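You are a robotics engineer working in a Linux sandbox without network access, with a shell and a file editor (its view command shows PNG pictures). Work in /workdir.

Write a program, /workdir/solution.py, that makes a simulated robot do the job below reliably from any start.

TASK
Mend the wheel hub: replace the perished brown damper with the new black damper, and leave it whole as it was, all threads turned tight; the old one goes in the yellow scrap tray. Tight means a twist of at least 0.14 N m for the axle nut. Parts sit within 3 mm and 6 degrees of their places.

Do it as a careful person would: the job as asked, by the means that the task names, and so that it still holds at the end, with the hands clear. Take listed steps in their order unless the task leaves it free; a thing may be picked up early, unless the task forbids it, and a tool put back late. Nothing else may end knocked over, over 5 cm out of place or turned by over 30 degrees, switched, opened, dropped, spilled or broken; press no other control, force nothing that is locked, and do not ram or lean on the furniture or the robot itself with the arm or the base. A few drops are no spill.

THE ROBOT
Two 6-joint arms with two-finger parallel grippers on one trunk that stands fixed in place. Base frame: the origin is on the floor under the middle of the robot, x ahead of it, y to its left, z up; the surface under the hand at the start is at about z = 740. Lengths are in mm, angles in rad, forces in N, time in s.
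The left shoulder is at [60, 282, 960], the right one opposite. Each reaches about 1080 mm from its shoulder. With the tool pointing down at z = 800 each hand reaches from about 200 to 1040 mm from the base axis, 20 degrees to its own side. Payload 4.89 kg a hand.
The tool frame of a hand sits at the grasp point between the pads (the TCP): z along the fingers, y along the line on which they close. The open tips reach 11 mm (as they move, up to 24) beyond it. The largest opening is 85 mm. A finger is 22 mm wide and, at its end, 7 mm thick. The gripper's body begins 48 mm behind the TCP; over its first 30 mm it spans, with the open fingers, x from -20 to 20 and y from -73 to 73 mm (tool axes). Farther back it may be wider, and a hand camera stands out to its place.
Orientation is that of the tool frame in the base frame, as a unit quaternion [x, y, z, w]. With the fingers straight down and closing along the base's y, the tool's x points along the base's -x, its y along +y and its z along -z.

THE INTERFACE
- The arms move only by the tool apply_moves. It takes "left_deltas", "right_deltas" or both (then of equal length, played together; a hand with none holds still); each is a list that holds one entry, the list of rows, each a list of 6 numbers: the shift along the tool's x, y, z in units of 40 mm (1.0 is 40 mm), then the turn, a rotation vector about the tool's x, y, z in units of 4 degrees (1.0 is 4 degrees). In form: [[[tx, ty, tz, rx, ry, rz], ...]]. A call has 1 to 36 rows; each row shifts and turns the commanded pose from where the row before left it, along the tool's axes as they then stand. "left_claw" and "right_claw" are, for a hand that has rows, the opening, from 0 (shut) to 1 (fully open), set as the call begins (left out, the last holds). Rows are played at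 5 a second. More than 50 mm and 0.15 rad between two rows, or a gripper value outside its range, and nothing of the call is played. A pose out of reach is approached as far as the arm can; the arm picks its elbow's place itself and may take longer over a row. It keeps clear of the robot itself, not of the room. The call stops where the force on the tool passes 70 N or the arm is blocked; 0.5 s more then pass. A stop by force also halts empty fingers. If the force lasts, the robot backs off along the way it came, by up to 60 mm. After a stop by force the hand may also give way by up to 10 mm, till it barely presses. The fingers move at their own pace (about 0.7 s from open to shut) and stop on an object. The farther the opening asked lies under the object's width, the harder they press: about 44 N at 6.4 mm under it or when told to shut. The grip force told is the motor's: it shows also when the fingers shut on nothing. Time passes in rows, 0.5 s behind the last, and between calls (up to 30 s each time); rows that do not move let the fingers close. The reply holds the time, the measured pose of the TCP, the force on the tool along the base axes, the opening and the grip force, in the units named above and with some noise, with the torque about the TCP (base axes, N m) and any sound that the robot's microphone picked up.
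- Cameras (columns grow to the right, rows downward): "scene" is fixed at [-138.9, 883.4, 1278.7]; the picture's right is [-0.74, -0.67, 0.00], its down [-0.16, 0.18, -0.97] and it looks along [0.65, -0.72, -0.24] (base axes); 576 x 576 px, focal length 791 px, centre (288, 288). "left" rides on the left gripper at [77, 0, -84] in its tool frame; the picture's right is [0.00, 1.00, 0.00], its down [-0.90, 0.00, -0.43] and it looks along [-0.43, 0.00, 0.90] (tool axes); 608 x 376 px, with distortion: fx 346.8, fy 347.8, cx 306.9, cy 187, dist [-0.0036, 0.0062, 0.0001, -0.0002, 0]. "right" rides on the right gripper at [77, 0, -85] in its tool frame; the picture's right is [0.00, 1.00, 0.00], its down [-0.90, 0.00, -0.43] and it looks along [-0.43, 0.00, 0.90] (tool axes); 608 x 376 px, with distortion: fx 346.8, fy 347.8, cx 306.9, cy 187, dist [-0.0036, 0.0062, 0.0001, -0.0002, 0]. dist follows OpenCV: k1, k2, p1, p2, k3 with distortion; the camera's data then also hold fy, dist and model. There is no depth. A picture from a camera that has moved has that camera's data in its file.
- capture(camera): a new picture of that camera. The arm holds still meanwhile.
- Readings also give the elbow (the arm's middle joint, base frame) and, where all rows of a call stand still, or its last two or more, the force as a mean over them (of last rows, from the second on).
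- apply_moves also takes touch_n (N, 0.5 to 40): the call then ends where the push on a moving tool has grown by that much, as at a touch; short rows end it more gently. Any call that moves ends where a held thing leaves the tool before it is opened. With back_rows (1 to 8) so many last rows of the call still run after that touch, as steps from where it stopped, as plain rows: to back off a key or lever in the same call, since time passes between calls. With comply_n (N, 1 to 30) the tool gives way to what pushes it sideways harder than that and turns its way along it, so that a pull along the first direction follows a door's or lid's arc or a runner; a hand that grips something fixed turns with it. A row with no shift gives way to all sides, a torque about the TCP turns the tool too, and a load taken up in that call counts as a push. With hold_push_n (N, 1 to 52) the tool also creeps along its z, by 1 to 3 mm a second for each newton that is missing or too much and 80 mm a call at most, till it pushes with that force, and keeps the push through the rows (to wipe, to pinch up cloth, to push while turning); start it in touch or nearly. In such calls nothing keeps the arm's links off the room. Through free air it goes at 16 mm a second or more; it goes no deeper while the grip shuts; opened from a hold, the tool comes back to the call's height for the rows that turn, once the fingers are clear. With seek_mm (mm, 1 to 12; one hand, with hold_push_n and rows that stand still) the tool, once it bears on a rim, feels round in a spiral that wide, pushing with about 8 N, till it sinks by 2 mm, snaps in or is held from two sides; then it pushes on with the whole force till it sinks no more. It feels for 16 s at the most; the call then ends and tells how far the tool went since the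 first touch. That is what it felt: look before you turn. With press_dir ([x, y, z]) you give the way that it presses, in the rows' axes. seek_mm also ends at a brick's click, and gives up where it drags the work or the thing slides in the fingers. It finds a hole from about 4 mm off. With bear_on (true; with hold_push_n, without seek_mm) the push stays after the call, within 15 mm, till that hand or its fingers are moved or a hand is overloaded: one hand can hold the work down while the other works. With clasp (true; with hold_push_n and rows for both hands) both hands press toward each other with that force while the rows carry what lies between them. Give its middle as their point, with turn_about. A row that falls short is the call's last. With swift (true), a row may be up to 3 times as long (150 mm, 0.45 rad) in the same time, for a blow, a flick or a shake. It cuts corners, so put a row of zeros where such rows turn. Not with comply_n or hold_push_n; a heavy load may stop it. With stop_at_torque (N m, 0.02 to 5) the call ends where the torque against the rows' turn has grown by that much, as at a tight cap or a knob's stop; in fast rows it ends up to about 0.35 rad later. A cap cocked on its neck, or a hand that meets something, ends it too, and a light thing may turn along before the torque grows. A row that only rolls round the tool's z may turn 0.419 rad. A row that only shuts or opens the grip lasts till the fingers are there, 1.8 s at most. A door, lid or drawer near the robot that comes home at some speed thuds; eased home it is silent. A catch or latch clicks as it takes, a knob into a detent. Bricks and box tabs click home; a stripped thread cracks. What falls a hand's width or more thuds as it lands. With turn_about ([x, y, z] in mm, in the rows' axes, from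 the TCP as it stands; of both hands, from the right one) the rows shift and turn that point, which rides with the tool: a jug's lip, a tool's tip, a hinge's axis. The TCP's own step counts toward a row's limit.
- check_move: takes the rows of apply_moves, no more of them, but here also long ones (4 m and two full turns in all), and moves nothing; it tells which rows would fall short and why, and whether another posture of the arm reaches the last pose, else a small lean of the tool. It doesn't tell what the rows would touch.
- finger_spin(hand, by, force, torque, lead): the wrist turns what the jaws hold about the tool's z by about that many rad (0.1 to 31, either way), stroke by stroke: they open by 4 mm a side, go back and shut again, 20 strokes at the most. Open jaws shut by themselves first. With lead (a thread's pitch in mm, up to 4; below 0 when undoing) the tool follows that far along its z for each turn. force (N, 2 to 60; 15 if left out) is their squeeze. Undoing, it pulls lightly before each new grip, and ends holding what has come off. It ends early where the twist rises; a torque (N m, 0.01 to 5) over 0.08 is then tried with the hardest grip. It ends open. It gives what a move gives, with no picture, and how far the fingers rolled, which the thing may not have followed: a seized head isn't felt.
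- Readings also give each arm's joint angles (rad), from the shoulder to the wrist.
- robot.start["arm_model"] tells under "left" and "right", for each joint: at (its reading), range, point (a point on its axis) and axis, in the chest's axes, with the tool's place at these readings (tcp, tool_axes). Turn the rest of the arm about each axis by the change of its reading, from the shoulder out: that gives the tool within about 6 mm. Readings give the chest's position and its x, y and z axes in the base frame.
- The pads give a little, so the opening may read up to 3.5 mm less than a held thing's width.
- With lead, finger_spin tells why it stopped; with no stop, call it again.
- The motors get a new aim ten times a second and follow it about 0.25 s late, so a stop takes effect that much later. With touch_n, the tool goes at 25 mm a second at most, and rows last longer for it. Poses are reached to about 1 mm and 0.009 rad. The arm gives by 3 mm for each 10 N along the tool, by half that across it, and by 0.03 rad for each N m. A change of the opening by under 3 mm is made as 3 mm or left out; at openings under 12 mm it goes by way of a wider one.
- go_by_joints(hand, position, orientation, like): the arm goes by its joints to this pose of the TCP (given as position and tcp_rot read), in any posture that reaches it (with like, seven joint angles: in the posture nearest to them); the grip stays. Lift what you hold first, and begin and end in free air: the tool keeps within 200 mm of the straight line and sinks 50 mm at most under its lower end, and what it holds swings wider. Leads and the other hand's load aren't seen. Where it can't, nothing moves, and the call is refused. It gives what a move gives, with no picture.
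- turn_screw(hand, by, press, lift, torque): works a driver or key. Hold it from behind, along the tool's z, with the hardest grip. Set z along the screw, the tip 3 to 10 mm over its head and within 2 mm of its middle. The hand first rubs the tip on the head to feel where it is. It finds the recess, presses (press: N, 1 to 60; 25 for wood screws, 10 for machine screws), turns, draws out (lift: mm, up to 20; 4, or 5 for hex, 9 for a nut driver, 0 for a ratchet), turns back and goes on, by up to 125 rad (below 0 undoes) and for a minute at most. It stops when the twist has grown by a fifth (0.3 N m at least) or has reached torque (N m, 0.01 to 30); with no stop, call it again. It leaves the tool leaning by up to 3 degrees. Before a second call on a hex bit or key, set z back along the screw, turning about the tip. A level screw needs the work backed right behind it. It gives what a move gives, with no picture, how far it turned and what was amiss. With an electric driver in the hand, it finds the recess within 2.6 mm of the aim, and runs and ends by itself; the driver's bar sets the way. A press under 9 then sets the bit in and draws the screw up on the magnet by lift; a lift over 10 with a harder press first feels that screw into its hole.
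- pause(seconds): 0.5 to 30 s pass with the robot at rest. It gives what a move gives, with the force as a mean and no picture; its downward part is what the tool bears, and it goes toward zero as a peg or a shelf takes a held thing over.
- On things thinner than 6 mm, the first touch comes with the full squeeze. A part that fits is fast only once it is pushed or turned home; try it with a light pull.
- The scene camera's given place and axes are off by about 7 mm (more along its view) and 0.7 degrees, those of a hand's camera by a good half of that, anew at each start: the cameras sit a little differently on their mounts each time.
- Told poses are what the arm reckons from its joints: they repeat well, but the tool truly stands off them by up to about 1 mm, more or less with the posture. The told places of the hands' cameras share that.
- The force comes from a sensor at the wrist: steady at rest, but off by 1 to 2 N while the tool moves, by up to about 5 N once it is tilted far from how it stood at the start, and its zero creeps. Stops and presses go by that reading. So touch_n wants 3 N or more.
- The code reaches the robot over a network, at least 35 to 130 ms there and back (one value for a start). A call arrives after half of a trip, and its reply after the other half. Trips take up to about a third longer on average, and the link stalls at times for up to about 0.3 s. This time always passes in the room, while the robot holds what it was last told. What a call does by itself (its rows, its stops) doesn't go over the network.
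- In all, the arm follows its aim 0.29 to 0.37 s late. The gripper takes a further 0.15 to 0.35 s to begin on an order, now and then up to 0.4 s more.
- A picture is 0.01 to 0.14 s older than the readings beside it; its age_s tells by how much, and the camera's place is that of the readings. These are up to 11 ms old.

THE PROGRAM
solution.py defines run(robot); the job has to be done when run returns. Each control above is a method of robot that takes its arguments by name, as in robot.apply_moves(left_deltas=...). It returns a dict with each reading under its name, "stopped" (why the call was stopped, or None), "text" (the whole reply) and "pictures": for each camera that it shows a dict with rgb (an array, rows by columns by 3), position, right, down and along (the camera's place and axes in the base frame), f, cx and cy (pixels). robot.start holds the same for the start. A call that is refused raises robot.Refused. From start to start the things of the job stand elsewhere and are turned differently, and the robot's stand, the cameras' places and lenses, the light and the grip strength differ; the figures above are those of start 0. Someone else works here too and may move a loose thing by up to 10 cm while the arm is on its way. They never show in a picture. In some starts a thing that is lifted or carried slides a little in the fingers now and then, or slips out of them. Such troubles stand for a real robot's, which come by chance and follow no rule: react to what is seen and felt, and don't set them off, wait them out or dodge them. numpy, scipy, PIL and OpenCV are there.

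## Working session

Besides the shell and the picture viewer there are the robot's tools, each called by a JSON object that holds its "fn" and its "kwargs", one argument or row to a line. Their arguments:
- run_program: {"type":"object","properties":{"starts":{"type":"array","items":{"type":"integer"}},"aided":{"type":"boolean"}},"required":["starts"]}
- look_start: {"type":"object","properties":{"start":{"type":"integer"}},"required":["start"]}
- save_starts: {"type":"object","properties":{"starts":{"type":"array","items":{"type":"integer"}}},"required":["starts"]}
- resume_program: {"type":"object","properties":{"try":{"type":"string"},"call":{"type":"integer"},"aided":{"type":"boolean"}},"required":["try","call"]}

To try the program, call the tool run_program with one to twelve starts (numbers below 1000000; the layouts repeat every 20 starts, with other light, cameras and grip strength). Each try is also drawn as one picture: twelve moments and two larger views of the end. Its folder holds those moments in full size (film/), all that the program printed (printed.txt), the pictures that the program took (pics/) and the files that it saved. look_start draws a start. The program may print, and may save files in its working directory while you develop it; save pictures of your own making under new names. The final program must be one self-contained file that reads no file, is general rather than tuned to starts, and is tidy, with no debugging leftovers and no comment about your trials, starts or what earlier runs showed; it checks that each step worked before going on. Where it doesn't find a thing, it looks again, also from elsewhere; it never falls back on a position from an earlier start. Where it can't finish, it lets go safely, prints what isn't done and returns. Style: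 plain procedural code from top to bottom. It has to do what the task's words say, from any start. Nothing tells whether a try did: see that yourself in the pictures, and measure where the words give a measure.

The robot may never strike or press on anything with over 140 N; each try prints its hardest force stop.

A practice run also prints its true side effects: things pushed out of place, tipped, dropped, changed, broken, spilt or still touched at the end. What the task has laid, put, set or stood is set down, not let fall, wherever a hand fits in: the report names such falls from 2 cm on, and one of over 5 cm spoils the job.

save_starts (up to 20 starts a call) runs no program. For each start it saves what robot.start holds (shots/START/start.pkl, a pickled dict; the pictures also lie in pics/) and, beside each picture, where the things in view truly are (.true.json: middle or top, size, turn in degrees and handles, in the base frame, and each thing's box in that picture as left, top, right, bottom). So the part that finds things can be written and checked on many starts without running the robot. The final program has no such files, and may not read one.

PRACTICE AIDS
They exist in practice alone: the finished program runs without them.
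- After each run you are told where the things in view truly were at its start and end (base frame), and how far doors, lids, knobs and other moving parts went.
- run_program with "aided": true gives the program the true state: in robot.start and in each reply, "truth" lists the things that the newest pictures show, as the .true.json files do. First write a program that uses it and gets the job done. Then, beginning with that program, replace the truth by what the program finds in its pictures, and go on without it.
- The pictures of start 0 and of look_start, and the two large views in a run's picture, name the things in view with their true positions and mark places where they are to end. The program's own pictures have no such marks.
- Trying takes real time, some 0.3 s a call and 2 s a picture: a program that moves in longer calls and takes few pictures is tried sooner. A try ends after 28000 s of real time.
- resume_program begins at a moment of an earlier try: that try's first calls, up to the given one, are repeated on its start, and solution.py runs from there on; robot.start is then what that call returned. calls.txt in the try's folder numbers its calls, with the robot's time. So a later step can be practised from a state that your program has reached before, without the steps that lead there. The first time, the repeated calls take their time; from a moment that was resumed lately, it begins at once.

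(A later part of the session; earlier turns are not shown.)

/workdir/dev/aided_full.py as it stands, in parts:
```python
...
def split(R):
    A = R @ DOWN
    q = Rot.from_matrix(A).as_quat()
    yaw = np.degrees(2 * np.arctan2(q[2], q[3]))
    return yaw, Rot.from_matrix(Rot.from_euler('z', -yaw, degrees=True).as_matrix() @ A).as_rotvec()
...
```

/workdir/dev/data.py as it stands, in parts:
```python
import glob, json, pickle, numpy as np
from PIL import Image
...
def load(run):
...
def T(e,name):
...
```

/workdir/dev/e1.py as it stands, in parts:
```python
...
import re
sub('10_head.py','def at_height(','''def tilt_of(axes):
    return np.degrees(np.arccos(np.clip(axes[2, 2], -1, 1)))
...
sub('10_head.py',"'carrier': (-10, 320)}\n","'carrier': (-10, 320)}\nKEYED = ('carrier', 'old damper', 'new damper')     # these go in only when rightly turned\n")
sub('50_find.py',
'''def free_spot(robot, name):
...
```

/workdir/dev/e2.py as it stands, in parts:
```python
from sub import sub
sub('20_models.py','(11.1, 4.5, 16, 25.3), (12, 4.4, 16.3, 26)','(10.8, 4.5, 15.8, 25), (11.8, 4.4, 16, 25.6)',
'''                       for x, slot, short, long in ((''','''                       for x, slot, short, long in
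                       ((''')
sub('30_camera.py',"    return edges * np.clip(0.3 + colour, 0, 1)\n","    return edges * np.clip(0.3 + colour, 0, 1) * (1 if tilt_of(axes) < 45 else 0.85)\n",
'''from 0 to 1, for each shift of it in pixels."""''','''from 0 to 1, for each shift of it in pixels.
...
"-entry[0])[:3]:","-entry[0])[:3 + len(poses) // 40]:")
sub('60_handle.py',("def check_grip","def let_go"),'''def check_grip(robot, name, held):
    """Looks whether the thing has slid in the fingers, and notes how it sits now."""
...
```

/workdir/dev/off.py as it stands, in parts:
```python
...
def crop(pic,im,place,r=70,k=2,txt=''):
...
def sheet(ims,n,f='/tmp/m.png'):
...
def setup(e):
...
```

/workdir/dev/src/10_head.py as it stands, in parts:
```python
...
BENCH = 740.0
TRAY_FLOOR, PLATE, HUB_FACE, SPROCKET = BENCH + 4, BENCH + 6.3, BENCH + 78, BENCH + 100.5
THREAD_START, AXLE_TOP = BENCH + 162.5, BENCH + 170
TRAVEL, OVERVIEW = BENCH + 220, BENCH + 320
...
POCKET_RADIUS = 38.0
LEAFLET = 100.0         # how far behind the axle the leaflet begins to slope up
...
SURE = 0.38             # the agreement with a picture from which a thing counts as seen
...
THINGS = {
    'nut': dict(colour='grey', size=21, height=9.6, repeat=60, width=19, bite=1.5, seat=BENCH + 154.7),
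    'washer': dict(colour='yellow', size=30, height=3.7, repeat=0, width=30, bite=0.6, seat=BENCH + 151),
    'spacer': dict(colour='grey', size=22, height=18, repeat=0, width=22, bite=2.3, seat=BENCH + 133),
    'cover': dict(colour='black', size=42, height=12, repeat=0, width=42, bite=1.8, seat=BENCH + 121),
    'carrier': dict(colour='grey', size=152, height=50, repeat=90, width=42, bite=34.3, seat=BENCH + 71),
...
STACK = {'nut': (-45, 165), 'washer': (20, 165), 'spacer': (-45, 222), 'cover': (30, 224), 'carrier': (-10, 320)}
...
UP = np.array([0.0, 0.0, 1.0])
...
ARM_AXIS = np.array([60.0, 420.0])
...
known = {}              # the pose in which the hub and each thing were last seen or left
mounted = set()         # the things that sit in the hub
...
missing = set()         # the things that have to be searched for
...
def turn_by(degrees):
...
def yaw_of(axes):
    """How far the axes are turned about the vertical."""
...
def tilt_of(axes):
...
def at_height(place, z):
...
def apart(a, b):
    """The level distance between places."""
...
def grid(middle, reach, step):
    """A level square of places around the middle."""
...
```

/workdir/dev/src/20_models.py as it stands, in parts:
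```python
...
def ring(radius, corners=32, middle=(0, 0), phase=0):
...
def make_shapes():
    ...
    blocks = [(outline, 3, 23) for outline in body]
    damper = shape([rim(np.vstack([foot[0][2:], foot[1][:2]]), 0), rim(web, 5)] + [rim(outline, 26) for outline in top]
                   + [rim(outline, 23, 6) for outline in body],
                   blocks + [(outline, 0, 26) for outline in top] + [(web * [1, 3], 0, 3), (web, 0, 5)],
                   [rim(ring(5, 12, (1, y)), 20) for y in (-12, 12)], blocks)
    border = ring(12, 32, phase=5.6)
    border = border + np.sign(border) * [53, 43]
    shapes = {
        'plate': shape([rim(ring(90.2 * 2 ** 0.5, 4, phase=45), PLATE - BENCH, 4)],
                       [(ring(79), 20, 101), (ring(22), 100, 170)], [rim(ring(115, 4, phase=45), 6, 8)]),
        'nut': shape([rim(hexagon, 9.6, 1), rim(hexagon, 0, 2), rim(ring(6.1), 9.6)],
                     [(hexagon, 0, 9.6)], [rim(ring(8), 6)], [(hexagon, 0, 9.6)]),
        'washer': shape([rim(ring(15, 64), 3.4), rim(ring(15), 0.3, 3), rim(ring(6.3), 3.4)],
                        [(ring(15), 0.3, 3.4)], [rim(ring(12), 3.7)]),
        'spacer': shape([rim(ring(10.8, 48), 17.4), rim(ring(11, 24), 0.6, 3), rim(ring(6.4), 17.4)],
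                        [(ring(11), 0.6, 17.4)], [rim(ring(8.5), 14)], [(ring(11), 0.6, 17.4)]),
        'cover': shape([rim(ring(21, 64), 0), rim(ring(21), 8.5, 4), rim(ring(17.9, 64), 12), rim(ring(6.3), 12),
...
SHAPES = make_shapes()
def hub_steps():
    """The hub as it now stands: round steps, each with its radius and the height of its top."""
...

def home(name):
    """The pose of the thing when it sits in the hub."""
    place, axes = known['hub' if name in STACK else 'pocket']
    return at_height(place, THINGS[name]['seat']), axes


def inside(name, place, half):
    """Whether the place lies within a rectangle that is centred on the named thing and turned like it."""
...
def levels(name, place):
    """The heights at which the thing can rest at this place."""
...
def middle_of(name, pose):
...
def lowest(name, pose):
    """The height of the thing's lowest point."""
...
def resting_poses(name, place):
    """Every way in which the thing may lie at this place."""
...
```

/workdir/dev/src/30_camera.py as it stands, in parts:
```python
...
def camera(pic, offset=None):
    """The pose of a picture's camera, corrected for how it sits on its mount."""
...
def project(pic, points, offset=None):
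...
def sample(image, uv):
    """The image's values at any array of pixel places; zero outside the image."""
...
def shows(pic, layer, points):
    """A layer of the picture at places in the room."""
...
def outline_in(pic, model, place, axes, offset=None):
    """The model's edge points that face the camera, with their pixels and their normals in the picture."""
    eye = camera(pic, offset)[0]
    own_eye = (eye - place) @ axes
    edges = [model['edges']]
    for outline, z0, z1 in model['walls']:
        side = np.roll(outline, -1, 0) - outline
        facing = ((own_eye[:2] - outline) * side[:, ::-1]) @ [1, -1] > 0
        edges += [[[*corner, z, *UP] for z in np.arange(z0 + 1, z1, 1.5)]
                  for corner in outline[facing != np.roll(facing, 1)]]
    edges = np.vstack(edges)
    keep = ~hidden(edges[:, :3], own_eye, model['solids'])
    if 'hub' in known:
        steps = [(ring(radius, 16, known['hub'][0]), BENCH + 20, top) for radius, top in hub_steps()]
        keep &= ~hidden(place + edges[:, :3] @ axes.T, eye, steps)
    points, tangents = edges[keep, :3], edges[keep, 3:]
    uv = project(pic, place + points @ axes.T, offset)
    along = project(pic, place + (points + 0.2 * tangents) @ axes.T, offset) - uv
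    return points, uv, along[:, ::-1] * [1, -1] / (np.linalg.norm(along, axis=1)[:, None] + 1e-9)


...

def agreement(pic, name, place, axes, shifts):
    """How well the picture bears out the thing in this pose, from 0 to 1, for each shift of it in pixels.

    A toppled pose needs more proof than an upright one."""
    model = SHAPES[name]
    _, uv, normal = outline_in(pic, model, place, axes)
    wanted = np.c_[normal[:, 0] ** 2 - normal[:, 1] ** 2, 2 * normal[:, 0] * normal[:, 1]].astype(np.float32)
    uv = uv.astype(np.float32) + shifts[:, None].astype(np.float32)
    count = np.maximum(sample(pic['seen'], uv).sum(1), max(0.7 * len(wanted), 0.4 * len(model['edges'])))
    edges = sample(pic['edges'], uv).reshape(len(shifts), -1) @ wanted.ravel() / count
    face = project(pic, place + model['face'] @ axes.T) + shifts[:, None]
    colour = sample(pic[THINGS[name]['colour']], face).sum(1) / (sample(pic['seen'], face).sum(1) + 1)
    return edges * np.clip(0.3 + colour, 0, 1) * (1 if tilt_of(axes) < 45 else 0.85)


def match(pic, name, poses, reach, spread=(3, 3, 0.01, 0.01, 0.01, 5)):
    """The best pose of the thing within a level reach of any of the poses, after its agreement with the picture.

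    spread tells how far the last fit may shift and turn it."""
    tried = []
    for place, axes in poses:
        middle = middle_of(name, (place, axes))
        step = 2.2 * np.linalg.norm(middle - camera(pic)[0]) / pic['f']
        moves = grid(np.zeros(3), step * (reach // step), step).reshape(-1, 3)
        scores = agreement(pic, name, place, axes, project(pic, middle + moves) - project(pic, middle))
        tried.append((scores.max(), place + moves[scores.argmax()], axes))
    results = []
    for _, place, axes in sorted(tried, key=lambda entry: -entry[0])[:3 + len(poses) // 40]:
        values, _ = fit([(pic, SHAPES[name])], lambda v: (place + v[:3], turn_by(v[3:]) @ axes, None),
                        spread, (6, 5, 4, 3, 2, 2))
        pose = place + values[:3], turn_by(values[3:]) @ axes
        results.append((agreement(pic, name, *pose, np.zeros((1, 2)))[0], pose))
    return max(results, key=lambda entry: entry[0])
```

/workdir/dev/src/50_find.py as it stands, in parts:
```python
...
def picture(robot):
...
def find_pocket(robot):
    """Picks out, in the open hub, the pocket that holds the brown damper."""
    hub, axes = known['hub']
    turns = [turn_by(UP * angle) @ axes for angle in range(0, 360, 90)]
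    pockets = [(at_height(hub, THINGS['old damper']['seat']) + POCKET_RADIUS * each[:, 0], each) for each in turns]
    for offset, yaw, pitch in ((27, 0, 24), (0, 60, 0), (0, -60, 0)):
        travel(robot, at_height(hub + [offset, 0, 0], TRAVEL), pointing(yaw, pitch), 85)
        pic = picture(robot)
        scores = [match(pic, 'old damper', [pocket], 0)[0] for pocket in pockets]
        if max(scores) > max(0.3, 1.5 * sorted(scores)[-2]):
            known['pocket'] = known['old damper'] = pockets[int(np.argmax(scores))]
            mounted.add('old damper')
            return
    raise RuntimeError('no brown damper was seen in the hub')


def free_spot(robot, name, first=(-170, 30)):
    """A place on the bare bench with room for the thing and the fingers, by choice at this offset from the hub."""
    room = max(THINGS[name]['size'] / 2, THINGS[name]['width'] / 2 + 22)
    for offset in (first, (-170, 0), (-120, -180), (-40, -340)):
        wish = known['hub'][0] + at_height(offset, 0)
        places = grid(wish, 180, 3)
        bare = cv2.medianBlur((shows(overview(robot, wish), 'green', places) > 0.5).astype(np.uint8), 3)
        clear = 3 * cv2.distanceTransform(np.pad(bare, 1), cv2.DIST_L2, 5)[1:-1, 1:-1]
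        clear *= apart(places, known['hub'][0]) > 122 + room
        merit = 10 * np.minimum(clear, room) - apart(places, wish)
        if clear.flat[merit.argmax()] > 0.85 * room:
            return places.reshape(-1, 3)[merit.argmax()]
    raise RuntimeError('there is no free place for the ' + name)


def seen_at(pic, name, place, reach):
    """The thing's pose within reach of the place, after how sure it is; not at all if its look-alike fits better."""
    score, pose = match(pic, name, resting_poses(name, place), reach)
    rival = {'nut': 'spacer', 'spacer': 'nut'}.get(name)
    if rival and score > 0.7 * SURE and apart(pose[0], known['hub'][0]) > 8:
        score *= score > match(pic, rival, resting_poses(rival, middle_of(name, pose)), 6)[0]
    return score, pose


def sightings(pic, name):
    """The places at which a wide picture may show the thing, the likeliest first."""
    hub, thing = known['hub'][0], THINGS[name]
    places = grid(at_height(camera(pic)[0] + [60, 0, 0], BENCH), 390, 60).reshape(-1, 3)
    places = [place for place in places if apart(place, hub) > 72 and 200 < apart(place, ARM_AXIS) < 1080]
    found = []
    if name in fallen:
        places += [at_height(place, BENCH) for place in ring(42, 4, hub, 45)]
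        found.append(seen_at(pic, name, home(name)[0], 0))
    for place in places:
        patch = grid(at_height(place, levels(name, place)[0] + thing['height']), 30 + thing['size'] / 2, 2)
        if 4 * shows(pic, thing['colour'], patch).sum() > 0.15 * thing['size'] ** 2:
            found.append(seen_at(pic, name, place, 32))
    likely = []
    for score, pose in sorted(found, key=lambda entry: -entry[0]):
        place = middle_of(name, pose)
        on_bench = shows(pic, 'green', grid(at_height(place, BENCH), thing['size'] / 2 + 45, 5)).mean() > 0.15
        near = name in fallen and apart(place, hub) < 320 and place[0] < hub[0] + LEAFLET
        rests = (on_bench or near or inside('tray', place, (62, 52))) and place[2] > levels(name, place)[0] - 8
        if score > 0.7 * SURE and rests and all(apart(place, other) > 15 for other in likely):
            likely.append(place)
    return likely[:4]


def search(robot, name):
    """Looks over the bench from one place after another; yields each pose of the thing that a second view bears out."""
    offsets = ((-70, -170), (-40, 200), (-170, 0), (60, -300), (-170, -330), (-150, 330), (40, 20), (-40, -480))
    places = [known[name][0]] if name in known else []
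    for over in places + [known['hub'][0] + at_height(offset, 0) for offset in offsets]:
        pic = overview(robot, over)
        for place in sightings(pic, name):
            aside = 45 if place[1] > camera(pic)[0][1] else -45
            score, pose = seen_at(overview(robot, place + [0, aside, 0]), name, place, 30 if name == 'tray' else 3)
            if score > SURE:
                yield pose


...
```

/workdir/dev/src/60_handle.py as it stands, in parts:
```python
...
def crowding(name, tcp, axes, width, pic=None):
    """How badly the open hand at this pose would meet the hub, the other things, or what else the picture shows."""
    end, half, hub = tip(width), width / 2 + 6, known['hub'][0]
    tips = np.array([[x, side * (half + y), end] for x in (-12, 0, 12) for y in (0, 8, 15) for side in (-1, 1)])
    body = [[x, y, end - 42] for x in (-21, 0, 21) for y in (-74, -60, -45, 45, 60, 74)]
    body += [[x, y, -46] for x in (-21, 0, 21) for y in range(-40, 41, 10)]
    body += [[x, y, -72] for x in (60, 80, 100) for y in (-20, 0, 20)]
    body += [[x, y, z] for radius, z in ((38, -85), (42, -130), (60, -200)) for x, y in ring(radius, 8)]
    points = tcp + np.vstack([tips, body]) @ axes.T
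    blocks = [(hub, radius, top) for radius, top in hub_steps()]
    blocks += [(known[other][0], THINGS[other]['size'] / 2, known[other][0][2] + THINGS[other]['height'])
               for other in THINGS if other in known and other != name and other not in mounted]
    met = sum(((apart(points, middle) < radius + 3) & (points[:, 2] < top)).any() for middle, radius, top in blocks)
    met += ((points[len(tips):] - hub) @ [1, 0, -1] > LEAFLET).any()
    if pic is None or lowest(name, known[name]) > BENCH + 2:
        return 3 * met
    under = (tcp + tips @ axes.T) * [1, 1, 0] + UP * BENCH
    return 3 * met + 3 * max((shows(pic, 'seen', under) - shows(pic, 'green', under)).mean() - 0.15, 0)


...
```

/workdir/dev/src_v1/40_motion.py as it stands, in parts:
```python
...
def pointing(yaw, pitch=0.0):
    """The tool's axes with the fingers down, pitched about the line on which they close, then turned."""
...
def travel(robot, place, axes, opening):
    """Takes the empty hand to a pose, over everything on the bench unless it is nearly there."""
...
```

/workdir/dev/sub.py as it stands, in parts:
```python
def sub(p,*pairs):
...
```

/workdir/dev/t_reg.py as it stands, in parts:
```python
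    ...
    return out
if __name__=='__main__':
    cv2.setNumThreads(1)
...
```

{"fn": "run_program", "kwargs": {
  "starts": [41,44,47,52],
  "aided": true
}}

```text
start 41: the program ran to its end; ended at 1745 s after 902 calls; force stops 3, the hardest at 70 N; side effects: none; picture: runs/014_start41/film.png
truly, at the start (base frame, mm): black damper middle [309.0, 96.0, 753.0], turned 145.0 degrees; sprocket carrier middle [487.0, 205.0, 836.0], turned -90.0 degrees; dust cover middle [487.0, 205.0, 867.0], turned -90.0 degrees; axle spacer middle [487.0, 205.0, 882.0], turned -90.0 degrees; thick washer middle [487.0, 205.0, 893.0], turned -90.0 degrees; axle nut middle [487.0, 205.0, 900.0], turned -90.0 degrees; hub scrap top [515.0, 25.0, 744.0], turned -176.0 degrees; leaflet middle [722.0, 276.0, 873.0], turned -89.0 degrees; yellow scrap tray middle [515.0, 25.0, 757.0], turned -176.0 degrees; ribbed board middle [347.0, 405.0, 748.0], turned -90.0 degrees
truly, at the end (base frame, mm): black damper middle [432.0, 87.0, 754.0], turned -72.0 degrees; black damper middle [525.0, 205.0, 815.0], turned 0.0 degrees; black damper middle [487.0, 243.0, 815.0], turned 90.0 degrees; black damper middle [449.0, 205.0, 815.0], turned 180.0 degrees; sprocket carrier middle [478.0, 520.0, 765.0], turned -90.0 degrees; dust cover middle [290.0, 195.0, 746.0], turned 105.0 degrees; axle spacer middle [314.0, 241.0, 749.0], turned -109.0 degrees; thick washer middle [502.0, 331.0, 742.0], turned -90.0 degrees; axle nut middle [476.0, 388.0, 745.0], turned -61.0 degrees; perished brown damper middle [451.0, 61.0, 767.0], turned 94.0 degrees; hub scrap top [515.0, 25.0, 744.0], turned -176.0 degrees; leaflet middle [742.0, 279.0, 873.0], turned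 -87.0 degrees; yellow scrap tray middle [515.0, 25.0, 757.0], turned -176.0 degrees; ribbed board middle [347.0, 405.0, 748.0], turned -90.0 degrees; green roller middle [437.0, -370.0, 758.0], turned -90.0 degrees; green roller middle [372.0, -370.0, 758.0], turned -90.0 degrees
177 #13 T[476.0, 388.0] z740.0 y-61 t0 FAIL the nut does not get to the bench | 658 was #76 z740.0 y-89 t0 > 11s t0 | 711 spa #87 z737.0 y82 t90 > 84s t0 | 855 cov #108 z739.0 y-29 t10 > 58s t0 | 987 old #127 z746.0 y93 t162 > 44s t175 | 1062 #135 T[431.0, 90.0] z739.0 y-79 t56 FAIL the new damper does not get to the bench | t 1745.3

start 44: the program ran to its end; ended at 1264 s after 740 calls; force stops 1, the hardest at 70 N; side effects: none; picture: runs/014_start44/film.png
truly, at the start (base frame, mm): black damper middle [544.0, -48.0, 753.0], turned -31.0 degrees; black damper middle [649.0, 105.0, 815.0], turned -180.0 degrees; sprocket carrier middle [687.0, 105.0, 836.0], turned -90.0 degrees; dust cover middle [687.0, 105.0, 867.0], turned -90.0 degrees; axle spacer middle [687.0, 105.0, 882.0], turned -90.0 degrees; thick washer middle [687.0, 105.0, 893.0], turned -90.0 degrees; axle nut middle [687.0, 105.0, 900.0], turned -90.0 degrees; perished brown damper middle [687.0, 67.0, 815.0], turned -90.0 degrees; hub scrap top [727.0, -145.0, 744.0], turned -90.0 degrees; ribbed board middle [547.0, 305.0, 748.0], turned -90.0 degrees; yellow scrap tray middle [727.0, -145.0, 757.0], turned -90.0 degrees; green roller middle [572.0, -400.0, 758.0], turned -90.0 degrees; green roller middle [637.0, -400.0, 758.0], turned -90.0 degrees
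truly, at the end (base frame, mm): black damper middle [498.0, 11.0, 753.0], turned 90.0 degrees; black damper middle [725.0, 105.0, 815.0], turned 0.0 degrees; black damper middle [687.0, 143.0, 815.0], turned 90.0 degrees; black damper middle [649.0, 105.0, 815.0], turned -180.0 degrees; dust cover middle [517.0, 135.0, 746.0], turned 131.0 degrees; axle nut middle [679.0, 214.0, 750.0], turned 55.0 degrees; perished brown damper middle [724.0, -147.0, 757.0], turned -180.0 degrees; hub scrap top [728.0, -146.0, 744.0], turned -90.0 degrees; yellow scrap tray middle [728.0, -146.0, 757.0], turned -90.0 degrees; leaflet middle [948.0, 118.0, 873.0], turned -92.0 degrees; green roller middle [572.0, -470.0, 758.0], turned -90.0 degrees
149 #13 T[679.0, 218.0] z735.0 y54 t90 FAIL the nut does not get to the bench | 589 spa #75 z740.0 y-1 t0 > 26s t0 | 630 spa #83 z740.0 y-68 t180 > 43s t180 | 724 cov #100 z740.0 y-51 t180 > 92s t0 | 839 cov #113 z740.0 y86 t0 > 110s t0 | 1008 old #134 z740.0 y122 t0 > 58s t0 | 1093 new #146 z740.0 y-143 t180 > 157s t0 | t 1264.4

start 47: the program ran to its end; ended at 1572 s after 829 calls; force stops 0; side effects: hub damper on the floor; picture: runs/014_start47/film.png
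truly, at the start (base frame, mm): black damper middle [449.0, -12.0, 753.0], turned -59.0 degrees; sprocket carrier middle [637.0, 155.0, 836.0], turned -90.0 degrees; dust cover middle [637.0, 155.0, 867.0], turned -90.0 degrees; axle spacer middle [637.0, 155.0, 882.0], turned -90.0 degrees; thick washer middle [637.0, 155.0, 893.0], turned -90.0 degrees; axle nut middle [637.0, 155.0, 900.0], turned -90.0 degrees; hub scrap top [677.0, -95.0, 744.0], turned -90.0 degrees; ribbed board middle [497.0, 355.0, 748.0], turned -90.0 degrees; leaflet middle [857.0, 259.0, 873.0], turned -83.0 degrees
truly, at the end (base frame, mm): black damper middle [675.0, 155.0, 815.0], turned 0.0 degrees; black damper middle [637.0, 193.0, 815.0], turned 90.0 degrees; black damper middle [599.0, 155.0, 815.0], turned -180.0 degrees; sprocket carrier middle [678.0, 485.0, 765.0], turned -90.0 degrees; dust cover middle [468.0, 185.0, 746.0], turned -135.0 degrees; axle spacer middle [615.0, 440.0, 749.0], turned -44.0 degrees; axle nut middle [592.0, 232.0, 753.0], turned -140.0 degrees; perished brown damper middle [682.0, -94.0, 757.0], turned 180.0 degrees; hub scrap top [677.0, -95.0, 744.0], turned -90.0 degrees; ribbed board middle [497.0, 355.0, 748.0], turned -90.0 degrees; leaflet middle [858.0, 259.0, 873.0], turned -83.0 degrees; yellow scrap tray middle [677.0, -95.0, 757.0], turned -90.0 degrees; green roller middle [522.0, -420.0, 758.0], turned -90.0 degrees
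169 #13 T[592.0, 232.0] z748.0 y-140 t180 FAIL the nut does not get to the bench | 505 was #49 z841.0 y-86 t0 > 27s t0 | 567 spa #62 z740.0 y-92 t0 > 30s t0 | 612 spa #71 z740.0 y-44 t0 > 31s t0 | 684 cov #84 z744.0 y-45 t0 > 15s t0 | 723 cov #91 z738.0 y46 t13 > 66s t0 | 850 old #109 z740.0 y67 t0 > 63s t0 | 942 #121 T[488.0, 3.0] z0.0 y11 t0 FAIL the new damper does not get to the bench | t 1571.8

start 52: the program ran to its end; ended at 1293 s after 794 calls; force stops 3, the hardest at 81 N; side effects: pressed on wally- with the arm or base; picture: runs/014_start52/film.png
truly, at the start (base frame, mm): black damper middle [365.0, 121.0, 753.0], turned -37.0 degrees; sprocket carrier middle [537.0, 305.0, 836.0], turned -90.0 degrees; dust cover middle [537.0, 305.0, 867.0], turned -90.0 degrees; axle spacer middle [537.0, 305.0, 882.0], turned -90.0 degrees; thick washer middle [537.0, 305.0, 893.0], turned -90.0 degrees; axle nut middle [537.0, 305.0, 900.0], turned -90.0 degrees; hub scrap top [514.0, 95.0, 744.0], turned -87.0 degrees; ribbed board middle [397.0, 505.0, 748.0], turned -90.0 degrees; yellow scrap tray middle [514.0, 95.0, 757.0], turned -87.0 degrees; green roller middle [487.0, -200.0, 758.0], turned -90.0 degrees; green roller middle [422.0, -200.0, 758.0], turned -90.0 degrees; green roller middle [552.0, -200.0, 758.0], turned -90.0 degrees
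truly, at the end (base frame, mm): black damper middle [440.0, 169.0, 753.0], turned -169.0 degrees; black damper middle [575.0, 305.0, 815.0], turned 0.0 degrees; black damper middle [537.0, 343.0, 815.0], turned 90.0 degrees; black damper middle [499.0, 305.0, 815.0], turned -180.0 degrees; sprocket carrier middle [527.0, 622.0, 765.0], turned -90.0 degrees; dust cover middle [367.0, 337.0, 746.0], turned -66.0 degrees; axle spacer middle [503.0, 481.0, 749.0], turned 118.0 degrees; thick washer middle [560.0, 490.0, 742.0], turned -87.0 degrees; axle nut middle [461.0, 400.0, 750.0], turned 12.0 degrees; perished brown damper middle [515.0, 96.0, 756.0], turned -173.0 degrees; hub scrap top [514.0, 93.0, 744.0], turned -86.0 degrees; yellow scrap tray middle [514.0, 93.0, 757.0], turned -86.0 degrees; ribbed board middle [396.0, 507.0, 748.0], turned -90.0 degrees; leaflet middle [799.0, 373.0, 873.0], turned -91.0 degrees; green roller middle [487.0, -200.0, 758.0], turned -90.0 degrees; green roller middle [422.0, -200.0, 758.0], turned -90.0 degrees
151 #13 T[461.0, 400.0] z738.0 y12 t37 FAIL the nut does not get to the bench | 586 was #62 z740.0 y-87 t0 > 9s t0 | 630 spa #73 z748.0 y37 t0 > 49s t0 | 691 spa #84 z740.0 y118 t0 > 18s t0 | 757 cov #95 z744.0 y-43 t180 > 259s t0 | 1088 old #137 z740.0 y179 t90 > 66s t90 | 1179 new #149 z740.0 y-87 t0 > 46s t0 | 1254 new #157 z740.0 y-169 t0 > 39s t0 | t 1293.2
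```

```bash
cd /workdir && cat > dev/lg.py <<'E'
import sys,re
# lg.py run t0 t1 [regex] : compact log
d,t0,t1=sys.argv[1],float(sys.argv[2]),float(sys.argv[3]); rx=sys.argv[4] if len(sys.argv)>4 else '.'
for l in open('/workdir/runs/%s/log.txt'%d):
    try: t=float(l.split()[0])
    except: continue
    if t0<=t<=t1 and re.search(rx,l):
        l=re.sub(r'stopped in row (\d+) \(left hand\): ',r'!\1 ',l).replace('the force on the tool changed by as','touch#').split('#')[0]
        l=l.replace('bring>','').replace('locate>','').replace('trial>','').replace('.0,',',').replace('.0]',']').replace('.0 ',' ').replace(', ',',')
        l=re.sub(r' \[[a-z ]*\]','',l); print(re.sub(r' +',' ',l).strip()[:190])
E
for s in 41 44 47 52; do echo == $s; python3 dev/lg.py 014_start$s 0 9999 'stopped' | grep -v "touch$" | cut -c1-185| head -8; done; python3 dev/lg.py 014_start41 177 215 'seen_at|match|take>|sight'
```

```text
== 41
201.1 search>overview>move p[ 731.2 512. 1061.6] y-0 w84.8 g0 F[1.5,-0.4,0.1] Mz-0.01 T[476,388] z740 y-61 t0 the left wrist leant on something,up to 62 N; stops so far: 1; !11 the arm 
298.2 search>overview>move p[ 741. 115.2 1059.9] y0 w84.8 g0 F[0.5,-0.2,0.7] Mz-0.01 T[476,388] z740 y-61 t0 the left wrist leant on something,up to 65 N; stops so far: 2; !7 the arm wa
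367.8 search>overview>move p[ 741. 115.8 1061.3] y0 w85.3 g0 F[1.6,-1,-0.9] Mz-0.03 T[476,388] z740 y-61 t0 the left wrist leant on something,up to 63 N; stops so far: 3; !7 the arm was
384.3 take>aim>move p[606.9 75.3 819. ] y2 w34.4 g0 F[-0.6,-0.4,-0.7] Mz0.00 T[476,388] z740 y-61 t0 the left forearm leant on something,up to 76 N; hardest press of base,trunk or arm s
414.5 take>hover>travel>move p[688.4 59.4 962.3] y24 w34.4 g0 F[1.7,-0.1,0.5] Mz-0.03 T[476,388] z740 y-61 t0 the left wrist leant on something,up to 110 N; hardest press of base,trunk 
416.4 take>hover>travel>move p[678.6 60.2 946.4] y22 w34.4 g0 F[1.6,-0.5,0] Mz-0.04 T[476,388] z740 y-61 t0 the left wrist leant on something,up to 43 N; hardest press of base,trunk or 
418.4 take>move p[668.8 62.2 921.4] y20 w34.4 g0 F[1.5,-0.2,0.6] Mz-0.02 T[476,388] z740 y-61 t0 the left wrist leant on something,up to 65 N; hardest press of base,trunk or arm so far:
420.6 take>aim>move p[669.7 63. 888.4] y17 w34.4 g0 F[1.3,-0.2,0.9] Mz-0.02 T[476,388] z740 y-61 t0 the left wrist leant on something,up to 22 N; hardest press of base,trunk or arm so f
== 44
211.6 look_closely>hover>travel>move p[937.4 277. 925.8] y85 w34.8 g0 F[-1.9,-1.2,1.1] Mz-0.02 T[679,218] z735 y54 t90 stops so far: 1,the hardest at 70 N; !4 the force on the tool pass
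== 47
== 52
281.6 take>hover>travel>move p[699.1 491.3 970.5] y-2 w30.8 g0 F[-0.1,-0.7,1.3] Mz-0.10 T[461,400] z738 y12 t37 the left wrist leant on something,up to 305 N; hardest press of base,trun
283.5 take>hover>travel>move p[693. 491.9 944.1] y-1 w30.8 g0 F[-0.4,-1,1.3] Mz-0.12 T[461,400] z738 y12 t37 the left wrist leant on something,up to 29 N; hardest press of base,trunk or
285.8 take>move p[688.9 495.3 887.2] y1 w30.8 g0 F[-0.8,-1,1.9] Mz-0.13 T[461,400] z738 y12 t37 the left wrist leant on something,up to 53 N; hardest press of base,trunk or arm so far: 
289.5 shift p[696.2 494.5 882.5] y1 w30.8 g0 F[-1.5,-0.6,2.4] Mz-0.13 T[461,400] z738 y12 t37 the left wrist leant on something,up to 56 N; hardest press of base,trunk or arm so far: 28
321.4 take>hover>travel>move p[720.4 257.8 963.3] y1 w34.4 g0 F[-0.9,-0.8,1] Mz-0.12 T[461,400] z738 y12 t37 the left wrist leant on something,up to 111 N; hardest press of base,trunk o
323.5 take>hover>travel>move p[708.1 255.1 956.8] y1 w34.4 g0 F[0.1,-1.4,1.4] Mz-0.14 T[461,400] z738 y12 t37 the left wrist leant on something,up to 73 N; hardest press of base,trunk o
325.8 take>move p[694.6 256.4 899.4] y1 w34.4 g0 F[-0.1,-1.1,1.6] Mz-0.13 T[461,400] z738 y12 t37 the left wrist leant on something,up to 57 N; hardest press of base,trunk or arm so far
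327.8 take>aim>move p[693.5 258.6 874.8] y1 w34.4 g0 F[0,-1,1.3] Mz-0.13 T[461,400] z738 y12 t37 hardest press of base,trunk or arm so far: 283 N; stops so far: 7,the hardest at 70 N; !
185.5 sightings nut [[495,166,850],[731,496,750],[634,67,750],[692,490,750]] (9.1s)
197 seen_at nut 0.27 [496.4 165.8 850.1] y-160.2 t90 T[476,388] z740 y-61 t0 (0.1s)
201.1 seen_at nut 0.08 [731.5 496.2 749.6] y-100.9 t90 T[476,388] z740 y-61 t0 (0.1s)
205.1 seen_at nut 0.53 [637.4 72.5 749.6] y-80.3 t90 T[476,388] z740 y-61 t0 (0.1s)
211.5 seen_at nut 0.29 [636.3 80.5 749.6] y-177 t90 T[476,388] z740 y-61 t0 (0.1s)
211.5 match nut 0.48 [633.4 110.2 765.5] y154.6 t96.8 T[476,388] z740 y-61 t0 (0.2s)
```

```bash
cd /workdir && cat > dev/t_f.py <<'E'
exec(open('/workdir/dev/off.py').read())
ims=[]
for d in sorted(glob.glob('/workdir/runs/%s_*'%sys.argv[1])):
    for i,e in enumerate(load(d)):
        if e['tag'].startswith('trial>overview'):
            t=T(e,e['name'])
            if t is None or t['centre'][2]<700: continue
            pic=setup(e); im=cv2.resize((255*(pic['rgb']/255.)**.7).astype(np.uint8),None,fx=2,fy=2,interpolation=cv2.INTER_CUBIC)
            ims.append(crop(pic,im,np.array(t['centre']),42,2,'%s#%d %s t%d'%(d[-2:],i,e['name'][:3],t['tilt'])))
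sheet(ims,8)
E
python3 dev/t_f.py 014; python3 dev/lg.py 014_start47 925 945 | tail -7; python3 dev/lg.py 014_start52 281 282 | cut -c100-; grep -m1 "305 N" runs/014_start52/log.txt | cut -c150-
```

```text
935.9 rise>shift p[454.6 -13.8 959.8] y116 w49.6 g30 F[0.2,0.5,0.2] Mz0.00 T[451,-7] z920 y-63 t0
939.7 move p[556.2 45.1 960.5] y0 w49.6 g30 F[-0.2,0.3,0.4] Mz0.00 T[564,45] z921 y-179 t0
941.2 grip p[556.1 45.1 960.6] y0 w69.9 g0 F[0,0.4,0.4] Mz0.00 T[246,-3] z43 y15 t102 heard: thud,thud
942.4 still_held>grip p[556.1 45.1 960.6] y0 w61.9 g0 F[0,0.5,0.3] Mz0.00 T[488,3] z0 y11 t0
943.7 overview>rise>shift p[ 556.3 44.8 1059.8] y0 w61.9 g0 F[0.2,0.3,0.2] Mz-0.02 T[488,3] z0 y11 t0
944.9 overview>move p[ 586.1 45. 1059.9] y0 w85.3 g0 F[-0.4,0.2,-0.3] Mz0.01 T[488,3] z0 y11 t0
944.9 PIC 120 overview new damper
z738 y12 t37 the left wrist leant on something,up to 305 N; hardest press of base,trunk or 
wrist leant on something, up to 305 N; hardest press of base, trunk or arm so far: 283 N; stops so far: 1; stopped in row 10 (left hand): the arm was blocked (hand on something outside); the 
```

View /tmp/m.png

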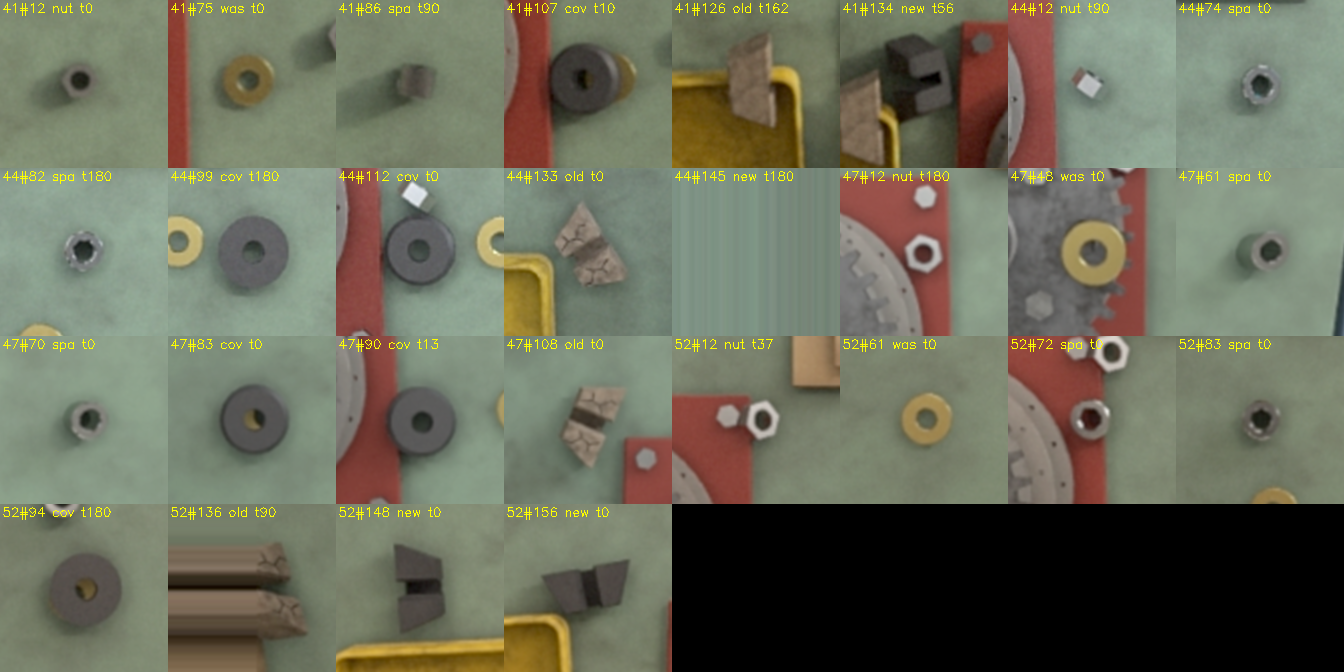

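```bash
cd /workdir && python3 dev/lg.py 014_start44 149 560 'take>(aim|grip)|put_down>lower|let_go>grip|match nut' | grep -v "\[[789][0-9][0-9]\." | head -12; echo; python3 dev/lg.py 014_start47 169 300 'take>(aim|grip)|put_down>lower|let_go>grip|match nut|seen_at' | grep "\[5[89]" | head -10; echo;  python3 dev/lg.py 014_start52 757 1016 'take>(grip)|put_down>lower|let_go>grip|match cov'| cut -c1-130 | head -24
```

```text
266.5 match nut 0.57 [527.8 -71.1 765.5] y159.3 t88 T[679,218] z735 y54 t90 (0.2s)
276.4 match nut 0.51 [547. -69.6 750.2] y-127.9 t90.1 T[679,218] z735 y54 t90 (0.2s)
285.6 take>aim>move p[531.4 -76.5 767.1] y52 w33.5 g0 F[1.6,-0.1,-0.9] Mz0.10 T[679,218] z735 y54 t90 stops so far: 1,the hardest at 70 N
285.6 match nut 0.11 [540.8 -62.9 749.6] y-131 t90 T[679,218] z735 y54 t90 (0.0s)
287.7 match nut 0.53 [540.5 -65.7 750. ] y-63.7 t89.8 T[679,218] z735 y54 t90 (0.2s)
296.4 take>aim>move p[526. -51.4 791. ] y-43 w33.5 g0 F[1.7,0.5,0.3] Mz-0.14 T[679,218] z735 y54 t90 stops so far: 1,the hardest at 70 N; !1 touch
298.3 match nut 0.54 [547.5 -68.1 753.9] y-136.3 t90.2 T[679,218] z735 y54 t90 (0.2s)
307.2 take>aim>move p[535.6 -89.9 782.2] y44 w33.5 g0 F[1.7,0,-0.3] Mz0.10 T[679,218] z735 y54 t90 stops so far: 1,the hardest at 70 N; !2 touch
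310.2 match nut 0.54 [541.5 -66.4 750.1] y-66 t90 T[679,218] z735 y54 t90 (0.2s)
320 take>aim>move p[545.9 -69.8 788.7] y-46 w33.5 g0 F[-0.1,-0.9,1.1] Mz0.00 T[679,218] z735 y54 t90 stops so far: 1,the hardest at 70 N; !2 touch
326.2 match nut 0.53 [550. -70.2 753.4] y-113.5 t90.2 T[679,218] z735 y54 t90 (0.2s)
336.3 take>aim>move p[573.2 -56.3 790.3] y41 w33.5 g0 F[-3.3,-2.5,2.3] Mz0.01 T[679,218] z735 y54 t90 stops so far: 1,the hardest at 70 N; !1 touch

188.8 seen_at nut 0.15 [789.3 318.4 749.6] y-153.6 t90 T[592,232] z748 y-140 t180 (0.1s)
191.1 seen_at nut 0.12 [647.1 165.7 840.5] y10 t0 T[592,232] z748 y-140 t180 (0.1s)
192.3 seen_at nut 0.42 [628.1 151.6 850.1] y-171.2 t90 T[592,232] z748 y-140 t180 (0.1s)
195.8 seen_at nut 0.26 [627.7 152.2 850.1] y-179.2 t90 T[592,232] z748 y-140 t180 (0.1s)
195.8 match nut 0.27 [627.1 153.4 849.1] y-174.9 t84.8 T[592,232] z748 y-140 t180 (0.1s)
200 seen_at nut 0.17 [442.4 -23.7 749.6] y-86.6 t90 T[592,232] z748 y-140 t180 (0.1s)
208.3 seen_at nut 0.02 [866.6 56.7 740. ] y10 t0 T[592,232] z748 y-140 t180 (0.1s)
209.5 seen_at nut 0.12 [843. 51.2 749.6] y-9.2 t90 T[592,232] z748 y-140 t180 (0.1s)
210.8 seen_at nut 0.32 [797.7 49.8 749.6] y-98.5 t90 T[592,232] z748 y-140 t180 (0.1s)
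213.2 seen_at nut 0.51 [459.2 -6.5 749.6] y53.8 t90 T[592,232] z748 y-140 t180 (0.1s)

777.6 match cover 0.64 [555.8 495.8 754.9] y-86.2 t179.7 T[555,495] z744 y-43 t180 (0.2s)
785.4 match cover 0.63 [554.8 495.8 755.7] y-47.2 t179.9 T[555,495] z744 y-43 t180 (0.2s)
790 match cover 0.25 [561.7 496.9 752. ] y-148.5 t180 T[555,495] z744 y-43 t180 (0.0s)
792 match cover 0.63 [554.8 495.6 755.9] y96 t179.7 T[555,495] z744 y-43 t180 (0.2s)
796.5 match cover 0.24 [561.5 495.3 752. ] y-113.8 t180 T[555,495] z744 y-43 t180 (0.0s)
798.6 match cover 0.64 [554.3 495.5 756. ] y-10.3 t179.6 T[555,495] z744 y-43 t180 (0.2s)
802.2 match cover 0.24 [561.8 496.2 752. ] y-88.1 t180 T[555,495] z744 y-43 t180 (0.0s)
804.2 match cover 0.63 [555.4 495.5 755.3] y162.1 t179.6 T[555,495] z744 y-43 t180 (0.2s)
808.7 match cover 0.25 [561.7 496.3 752. ] y-167 t180 T[555,495] z744 y-43 t180 (0.0s)
811 match cover 0.63 [556. 495.5 755.4] y-152.3 t179.6 T[555,495] z744 y-43 t180 (0.2s)
815.7 match cover 0.28 [562.3 497.8 752. ] y90.8 t180 T[555,495] z744 y-43 t180 (0.0s)
817.9 take>grip p[556.6 494.8 765.9] y5 w40.9 g21 F[0.1,0,3.1] Mz0.02 T[555,495] z744 y-43 t180 hardest press of base,trunk or arm
832.3 put_down>lower>shift p[366.4 355.9 764.7] y90 w40.9 g21 F[-2.1,-1.8,4.8] Mz0.21 T[366,340] z737 y-4 t86 hardest press of bas
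833.6 put_down>let_go>grip p[366.6 356.3 764.5] y90 w53.5 g0 F[-1,-1.5,2.2] Mz0.14 T[361,319] z740 y32 t180 hardest press of base,
841.8 match cover 0.64 [359.6 320.1 752.1] y133.3 t167 T[361,319] z740 y32 t180 (0.2s)
851.4 match cover 0.65 [360.4 319.9 752.1] y149 t177.7 T[361,319] z740 y32 t180 (0.2s)
862.9 match cover 0.66 [360.4 319.7 751.9] y100.1 t177.6 T[361,319] z740 y32 t180 (0.2s)
871.8 match cover 0.64 [360.2 319.6 752.4] y169.4 t179 T[361,319] z740 y32 t180 (0.2s)
879.5 match cover 0.65 [360.7 320. 752. ] y-36.9 t180 T[361,319] z740 y32 t180 (0.0s)
880.8 take>grip p[359.8 316.5 765.4] y75 w40.9 g21 F[0.6,0.6,1.1] Mz0.06 T[361,319] z740 y31 t180 hardest press of base,trunk or a
893.1 put_down>lower>shift p[365.9 354.9 764.8] y90 w40.9 g22 F[-1.6,-2.9,4.6] Mz0.17 T[366,335] z734 y-5 t86 hardest press of bas
894.4 put_down>let_go>grip p[366.4 355.4 764.6] y90 w54 g0 F[-1.2,-1.1,1.4] Mz0.15 T[366,309] z740 y44 t180 hardest press of base,
922.8 match cover 0.65 [365.3 310.1 752.1] y-69.2 t178.1 T[366,309] z740 y44 t180 (0.2s)
930.5 match cover 0.64 [365.5 309.9 751.9] y-111 t178.5 T[366,309] z740 y44 t180 (0.2s)
```

```bash
cd /workdir && cat > dev/e3.py <<'E'
from sub import sub
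sub('10_head.py','BENCH + 4, BENCH + 6.3,','BENCH + 4, BENCH + 8,')
sub('20_models.py','PLATE - BENCH, 4)]','6.3, 4)]',
'def home(','''def bolts():
    """The places of the four bolts in the corners of the hub's plate."""
    return ring(107, 4, known['hub'][0], 45 + yaw_of(known['hub'][1]))


def pockets():
    """The poses of the four dampers in the hub."""
    hub, axes = known['hub']
    turns = [turn_by(UP * angle) @ axes for angle in range(0, 360, 90)]
    return [(at_height(hub, THINGS['old damper']['seat']) + POCKET_RADIUS * each[:, 0], each) for each in turns]


def in_leaflet(points):
    """Which points lie in or under the leaflet that slopes up behind the hub."""
    x, y, z = (points - known['hub'][0]).T
    return (x - z > LEAFLET) & (y > -230)


def home(''')
sub('30_camera.py',('def agreement(','def match('),'''def share_of(pic, colour, uv, shifts):
    """The share of the pixels that have the colour, for each shift of them."""
    uv = uv + shifts[:, None]
    return sample(pic[colour], uv).sum(1) / (sample(pic['seen'], uv).sum(1) + 1)


def agreement(pic, name, place, axes, shifts):
    """How well the picture bears out the thing in this pose, from 0 to 1, for each shift of it in pixels.

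    Its edges and its colour have to show, and down on the bench it has to stand out from what is around it.
    A toppled pose needs more proof than an upright one."""
    model = SHAPES[name]
    _, uv, normal = outline_in(pic, model, place, axes)
    if len(uv) < 10:
        return np.zeros(len(shifts))
    wanted = np.c_[normal[:, 0] ** 2 - normal[:, 1] ** 2, 2 * normal[:, 0] * normal[:, 1]].astype(np.float32)
    shifted = uv.astype(np.float32) + shifts[:, None].astype(np.float32)
    count = np.maximum(sample(pic['seen'], shifted).sum(1), max(0.7 * len(uv), 0.3 * len(model['edges'])))
    score = sample(pic['edges'], shifted).reshape(len(shifts), -1) @ wanted.ravel() / count
    face = project(pic, place + model['face'] @ axes.T)
    score *= np.clip(0.3 + share_of(pic, THINGS[name]['colour'], face, shifts), 0, 1)
    if lowest(name, (place, axes)) < BENCH + 30:
        outward = normal * np.sign(((uv - uv.mean(0)) * normal).sum(1))[:, None]
        outermost = (uv * outward).sum(1) > (outward @ uv.T).max(1) - 1.5
        score *= np.clip(1.2 - 1.6 * share_of(pic, 'grey', (uv + 5 * outward)[outermost][::2], shifts), 0, 1)
    return score * (1 if tilt_of(axes) < 45 else 0.85)


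''')
sub('50_find.py',('    hub, axes = known[\'hub\']\n    turns','def free_spot'),'''    for offset, yaw, pitch in ((27, 0, 24), (0, 60, 0), (0, -60, 0)):
        travel(robot, at_height(known['hub'][0] + [offset, 0, 0], TRAVEL), pointing(yaw, pitch), 85)
        pic = picture(robot)
        scores = [match(pic, 'old damper', [pocket], 0)[0] for pocket in pockets()]
        if max(scores) > max(0.3, 1.5 * sorted(scores)[-2]):
            known['pocket'] = known['old damper'] = pockets()[int(np.argmax(scores))]
            mounted.add('old damper')
            return
    raise RuntimeError('no brown damper was seen in the hub')


''',
('def seen_at(','def search('),'''def look_alikes(name, place):
    """What else may be at this place and pass for the thing: names, poses, and how far off these it may be."""
    others = [(other, [known[other]], 0) for other in THINGS if other in known and other not in missing | {name}
              and THINGS[other]['colour'] in ('grey', 'black') and other not in mounted
              and apart(known[other][0], place) < 9]
    if name in ('nut', 'spacer'):
        other = 'spacer' if name == 'nut' else 'nut'
        others += [(other, resting_poses(other, place), 6)] * (other not in mounted)
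    if name == 'new damper':
        others += [(name, [pocket], 0) for pocket in pockets() if apart(pocket[0], place) < 30
                   and apart(pocket[0], known['pocket'][0]) > 9]
    return others


def seen_at(pic, name, place, reach):
    """The thing's pose within reach of the place, after how sure it is; not at all if a look-alike fits better."""
    score, pose = match(pic, name, resting_poses(name, place), reach)
    if score > 0.4 * SURE and apart(pose[0], home(name)[0] if name in STACK else pose[0] + 9) > 8:
        score *= all(score > match(pic, *other)[0] for other in look_alikes(name, middle_of(name, pose)))
    return score, pose


def may_rest_at(pic, name, place):
    """Whether the thing can have its middle at this place: on this bench or on something that stands on it."""
    on_bench = shows(pic, 'green', grid(at_height(place, BENCH), THINGS[name]['size'] / 2 + 45, 5)).mean() > 0.15
    near = name in fallen and apart(place, known['hub'][0]) < 300 or inside('tray', place, (62, 52))
    return (on_bench or near) and not in_leaflet(place + UP * 30) and apart(bolts(), place).min() > 9 \\
        and 0 < place[2] - levels(name, place)[0] + 10 < 55


def sightings(pic, name):
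    """The places at which a wide picture may show the thing, the likeliest first."""
    hub, thing = known['hub'][0], THINGS[name]
    places = grid(at_height(camera(pic)[0] + [60, 0, 0], BENCH), 390, 60).reshape(-1, 3)
    places = [place for place in places if apart(place, hub) > 72 and 200 < apart(place, ARM_AXIS) < 1080
              and not in_leaflet(place + UP * 70)]
    found = []
    if name in fallen:
        places += [at_height(place, BENCH) for place in [*ring(42, 4, hub, 45), *ring(88, 8, hub)]]
        found.append(seen_at(pic, name, home(name)[0], 0))
    for place in places:
        patch = grid(at_height(place, levels(name, place)[0] + thing['height']), 30 + thing['size'] / 2, 2)
        if 4 * shows(pic, thing['colour'], patch).sum() > 0.15 * thing['size'] ** 2:
            found.append(seen_at(pic, name, place, 32))
    likely = []
    for score, pose in sorted(found, key=lambda entry: -entry[0]):
        place = middle_of(name, pose)
        if score > 0.7 * SURE and may_rest_at(pic, name, place) and all(apart(place, other) > 15 for other in likely):
            likely.append(place)
    return likely[:4]


''')
sub('60_handle.py',"    met += ((points[len(tips):] - hub) @ [1, 0, -1] > LEAFLET).any()\n","    met += in_leaflet(points[len(tips):]).any()\n",
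"top in hub_steps()]\n","top in hub_steps()] + [(bolt, 5, PLATE + 6) for bolt in bolts()]\n")
E
(cd dev && python3 e3.py); cat > dev/t_s2.py <<'E'
exec(open('/workdir/dev/off.py').read())
import inspect
from multiprocessing import Pool
src=open('/workdir/dev/src/50_find.py').read(); a=src.index('def sightings'); exec(src[a:src.index('def search')].replace('likely.append(place)','likely.append(np.r_[place,score,tilt_of(pose[1])])').replace('[:4]',''))
def job(d):
    out=[]; cnt={}
    for i,e in enumerate(load(d)):
        n=e['name']; first=e['tag'].startswith('trial>overview')
        if not first and not ('search>overview' in e['tag'] and n in e['fallen']): continue
        cnt[n]=cnt.get(n,0)+1
        if not first and (cnt[n]%int(sys.argv[2]) or cnt[n]>40): continue
        pic=setup(e); missing.clear(); missing.add(n); t=T(e,n); t0=time.time(); S=sightings(pic,n); h=known['hub'][0]
        tr=[s for s in S if t and apart(s,t['centre'])<12]; fa=[s for s in S if not(t and apart(s,t['centre'])<12)]
        vis=t and shows(pic,'seen',np.array(t['centre'])+np.array([[0,0,0],[15,15,0],[-15,-15,0],[15,-15,0],[-15,15,0]])).min()>.9
        out.append(('%s#%d %s'%(d[-2:],i,n[:3]),'t%d'%t['tilt'] if vis else '-',tr[0][3] if tr else 0,tr[0][4] if tr else 0,fa[0][3] if fa else 0,(fa[0][:3]-h).round().astype(int).tolist()+[int(fa[0][4])] if fa else '',time.time()-t0))
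    return out
if __name__=='__main__':
    cv2.setNumThreads(1); R=sum(Pool(2).map(job,sorted(glob.glob('/workdir/runs/%s_*'%sys.argv[1]))),[])
    for r in R:
        if (r[1]!='-' and r[2]<.5) or r[4]>.36: print('%s %s T%.2f t%.0f F%.2f %s'%r[:6])
    print(len(R),'time',np.mean([r[6] for r in R]).round(1),max(r[6] for r in R))
E
time OMP_NUM_THREADS=1 python3 dev/t_s2.py 014 4
```

```text
Still running in the background as job /tmp/bash_jobs.1000/2f7b07f00b9f (pid 3552).
```

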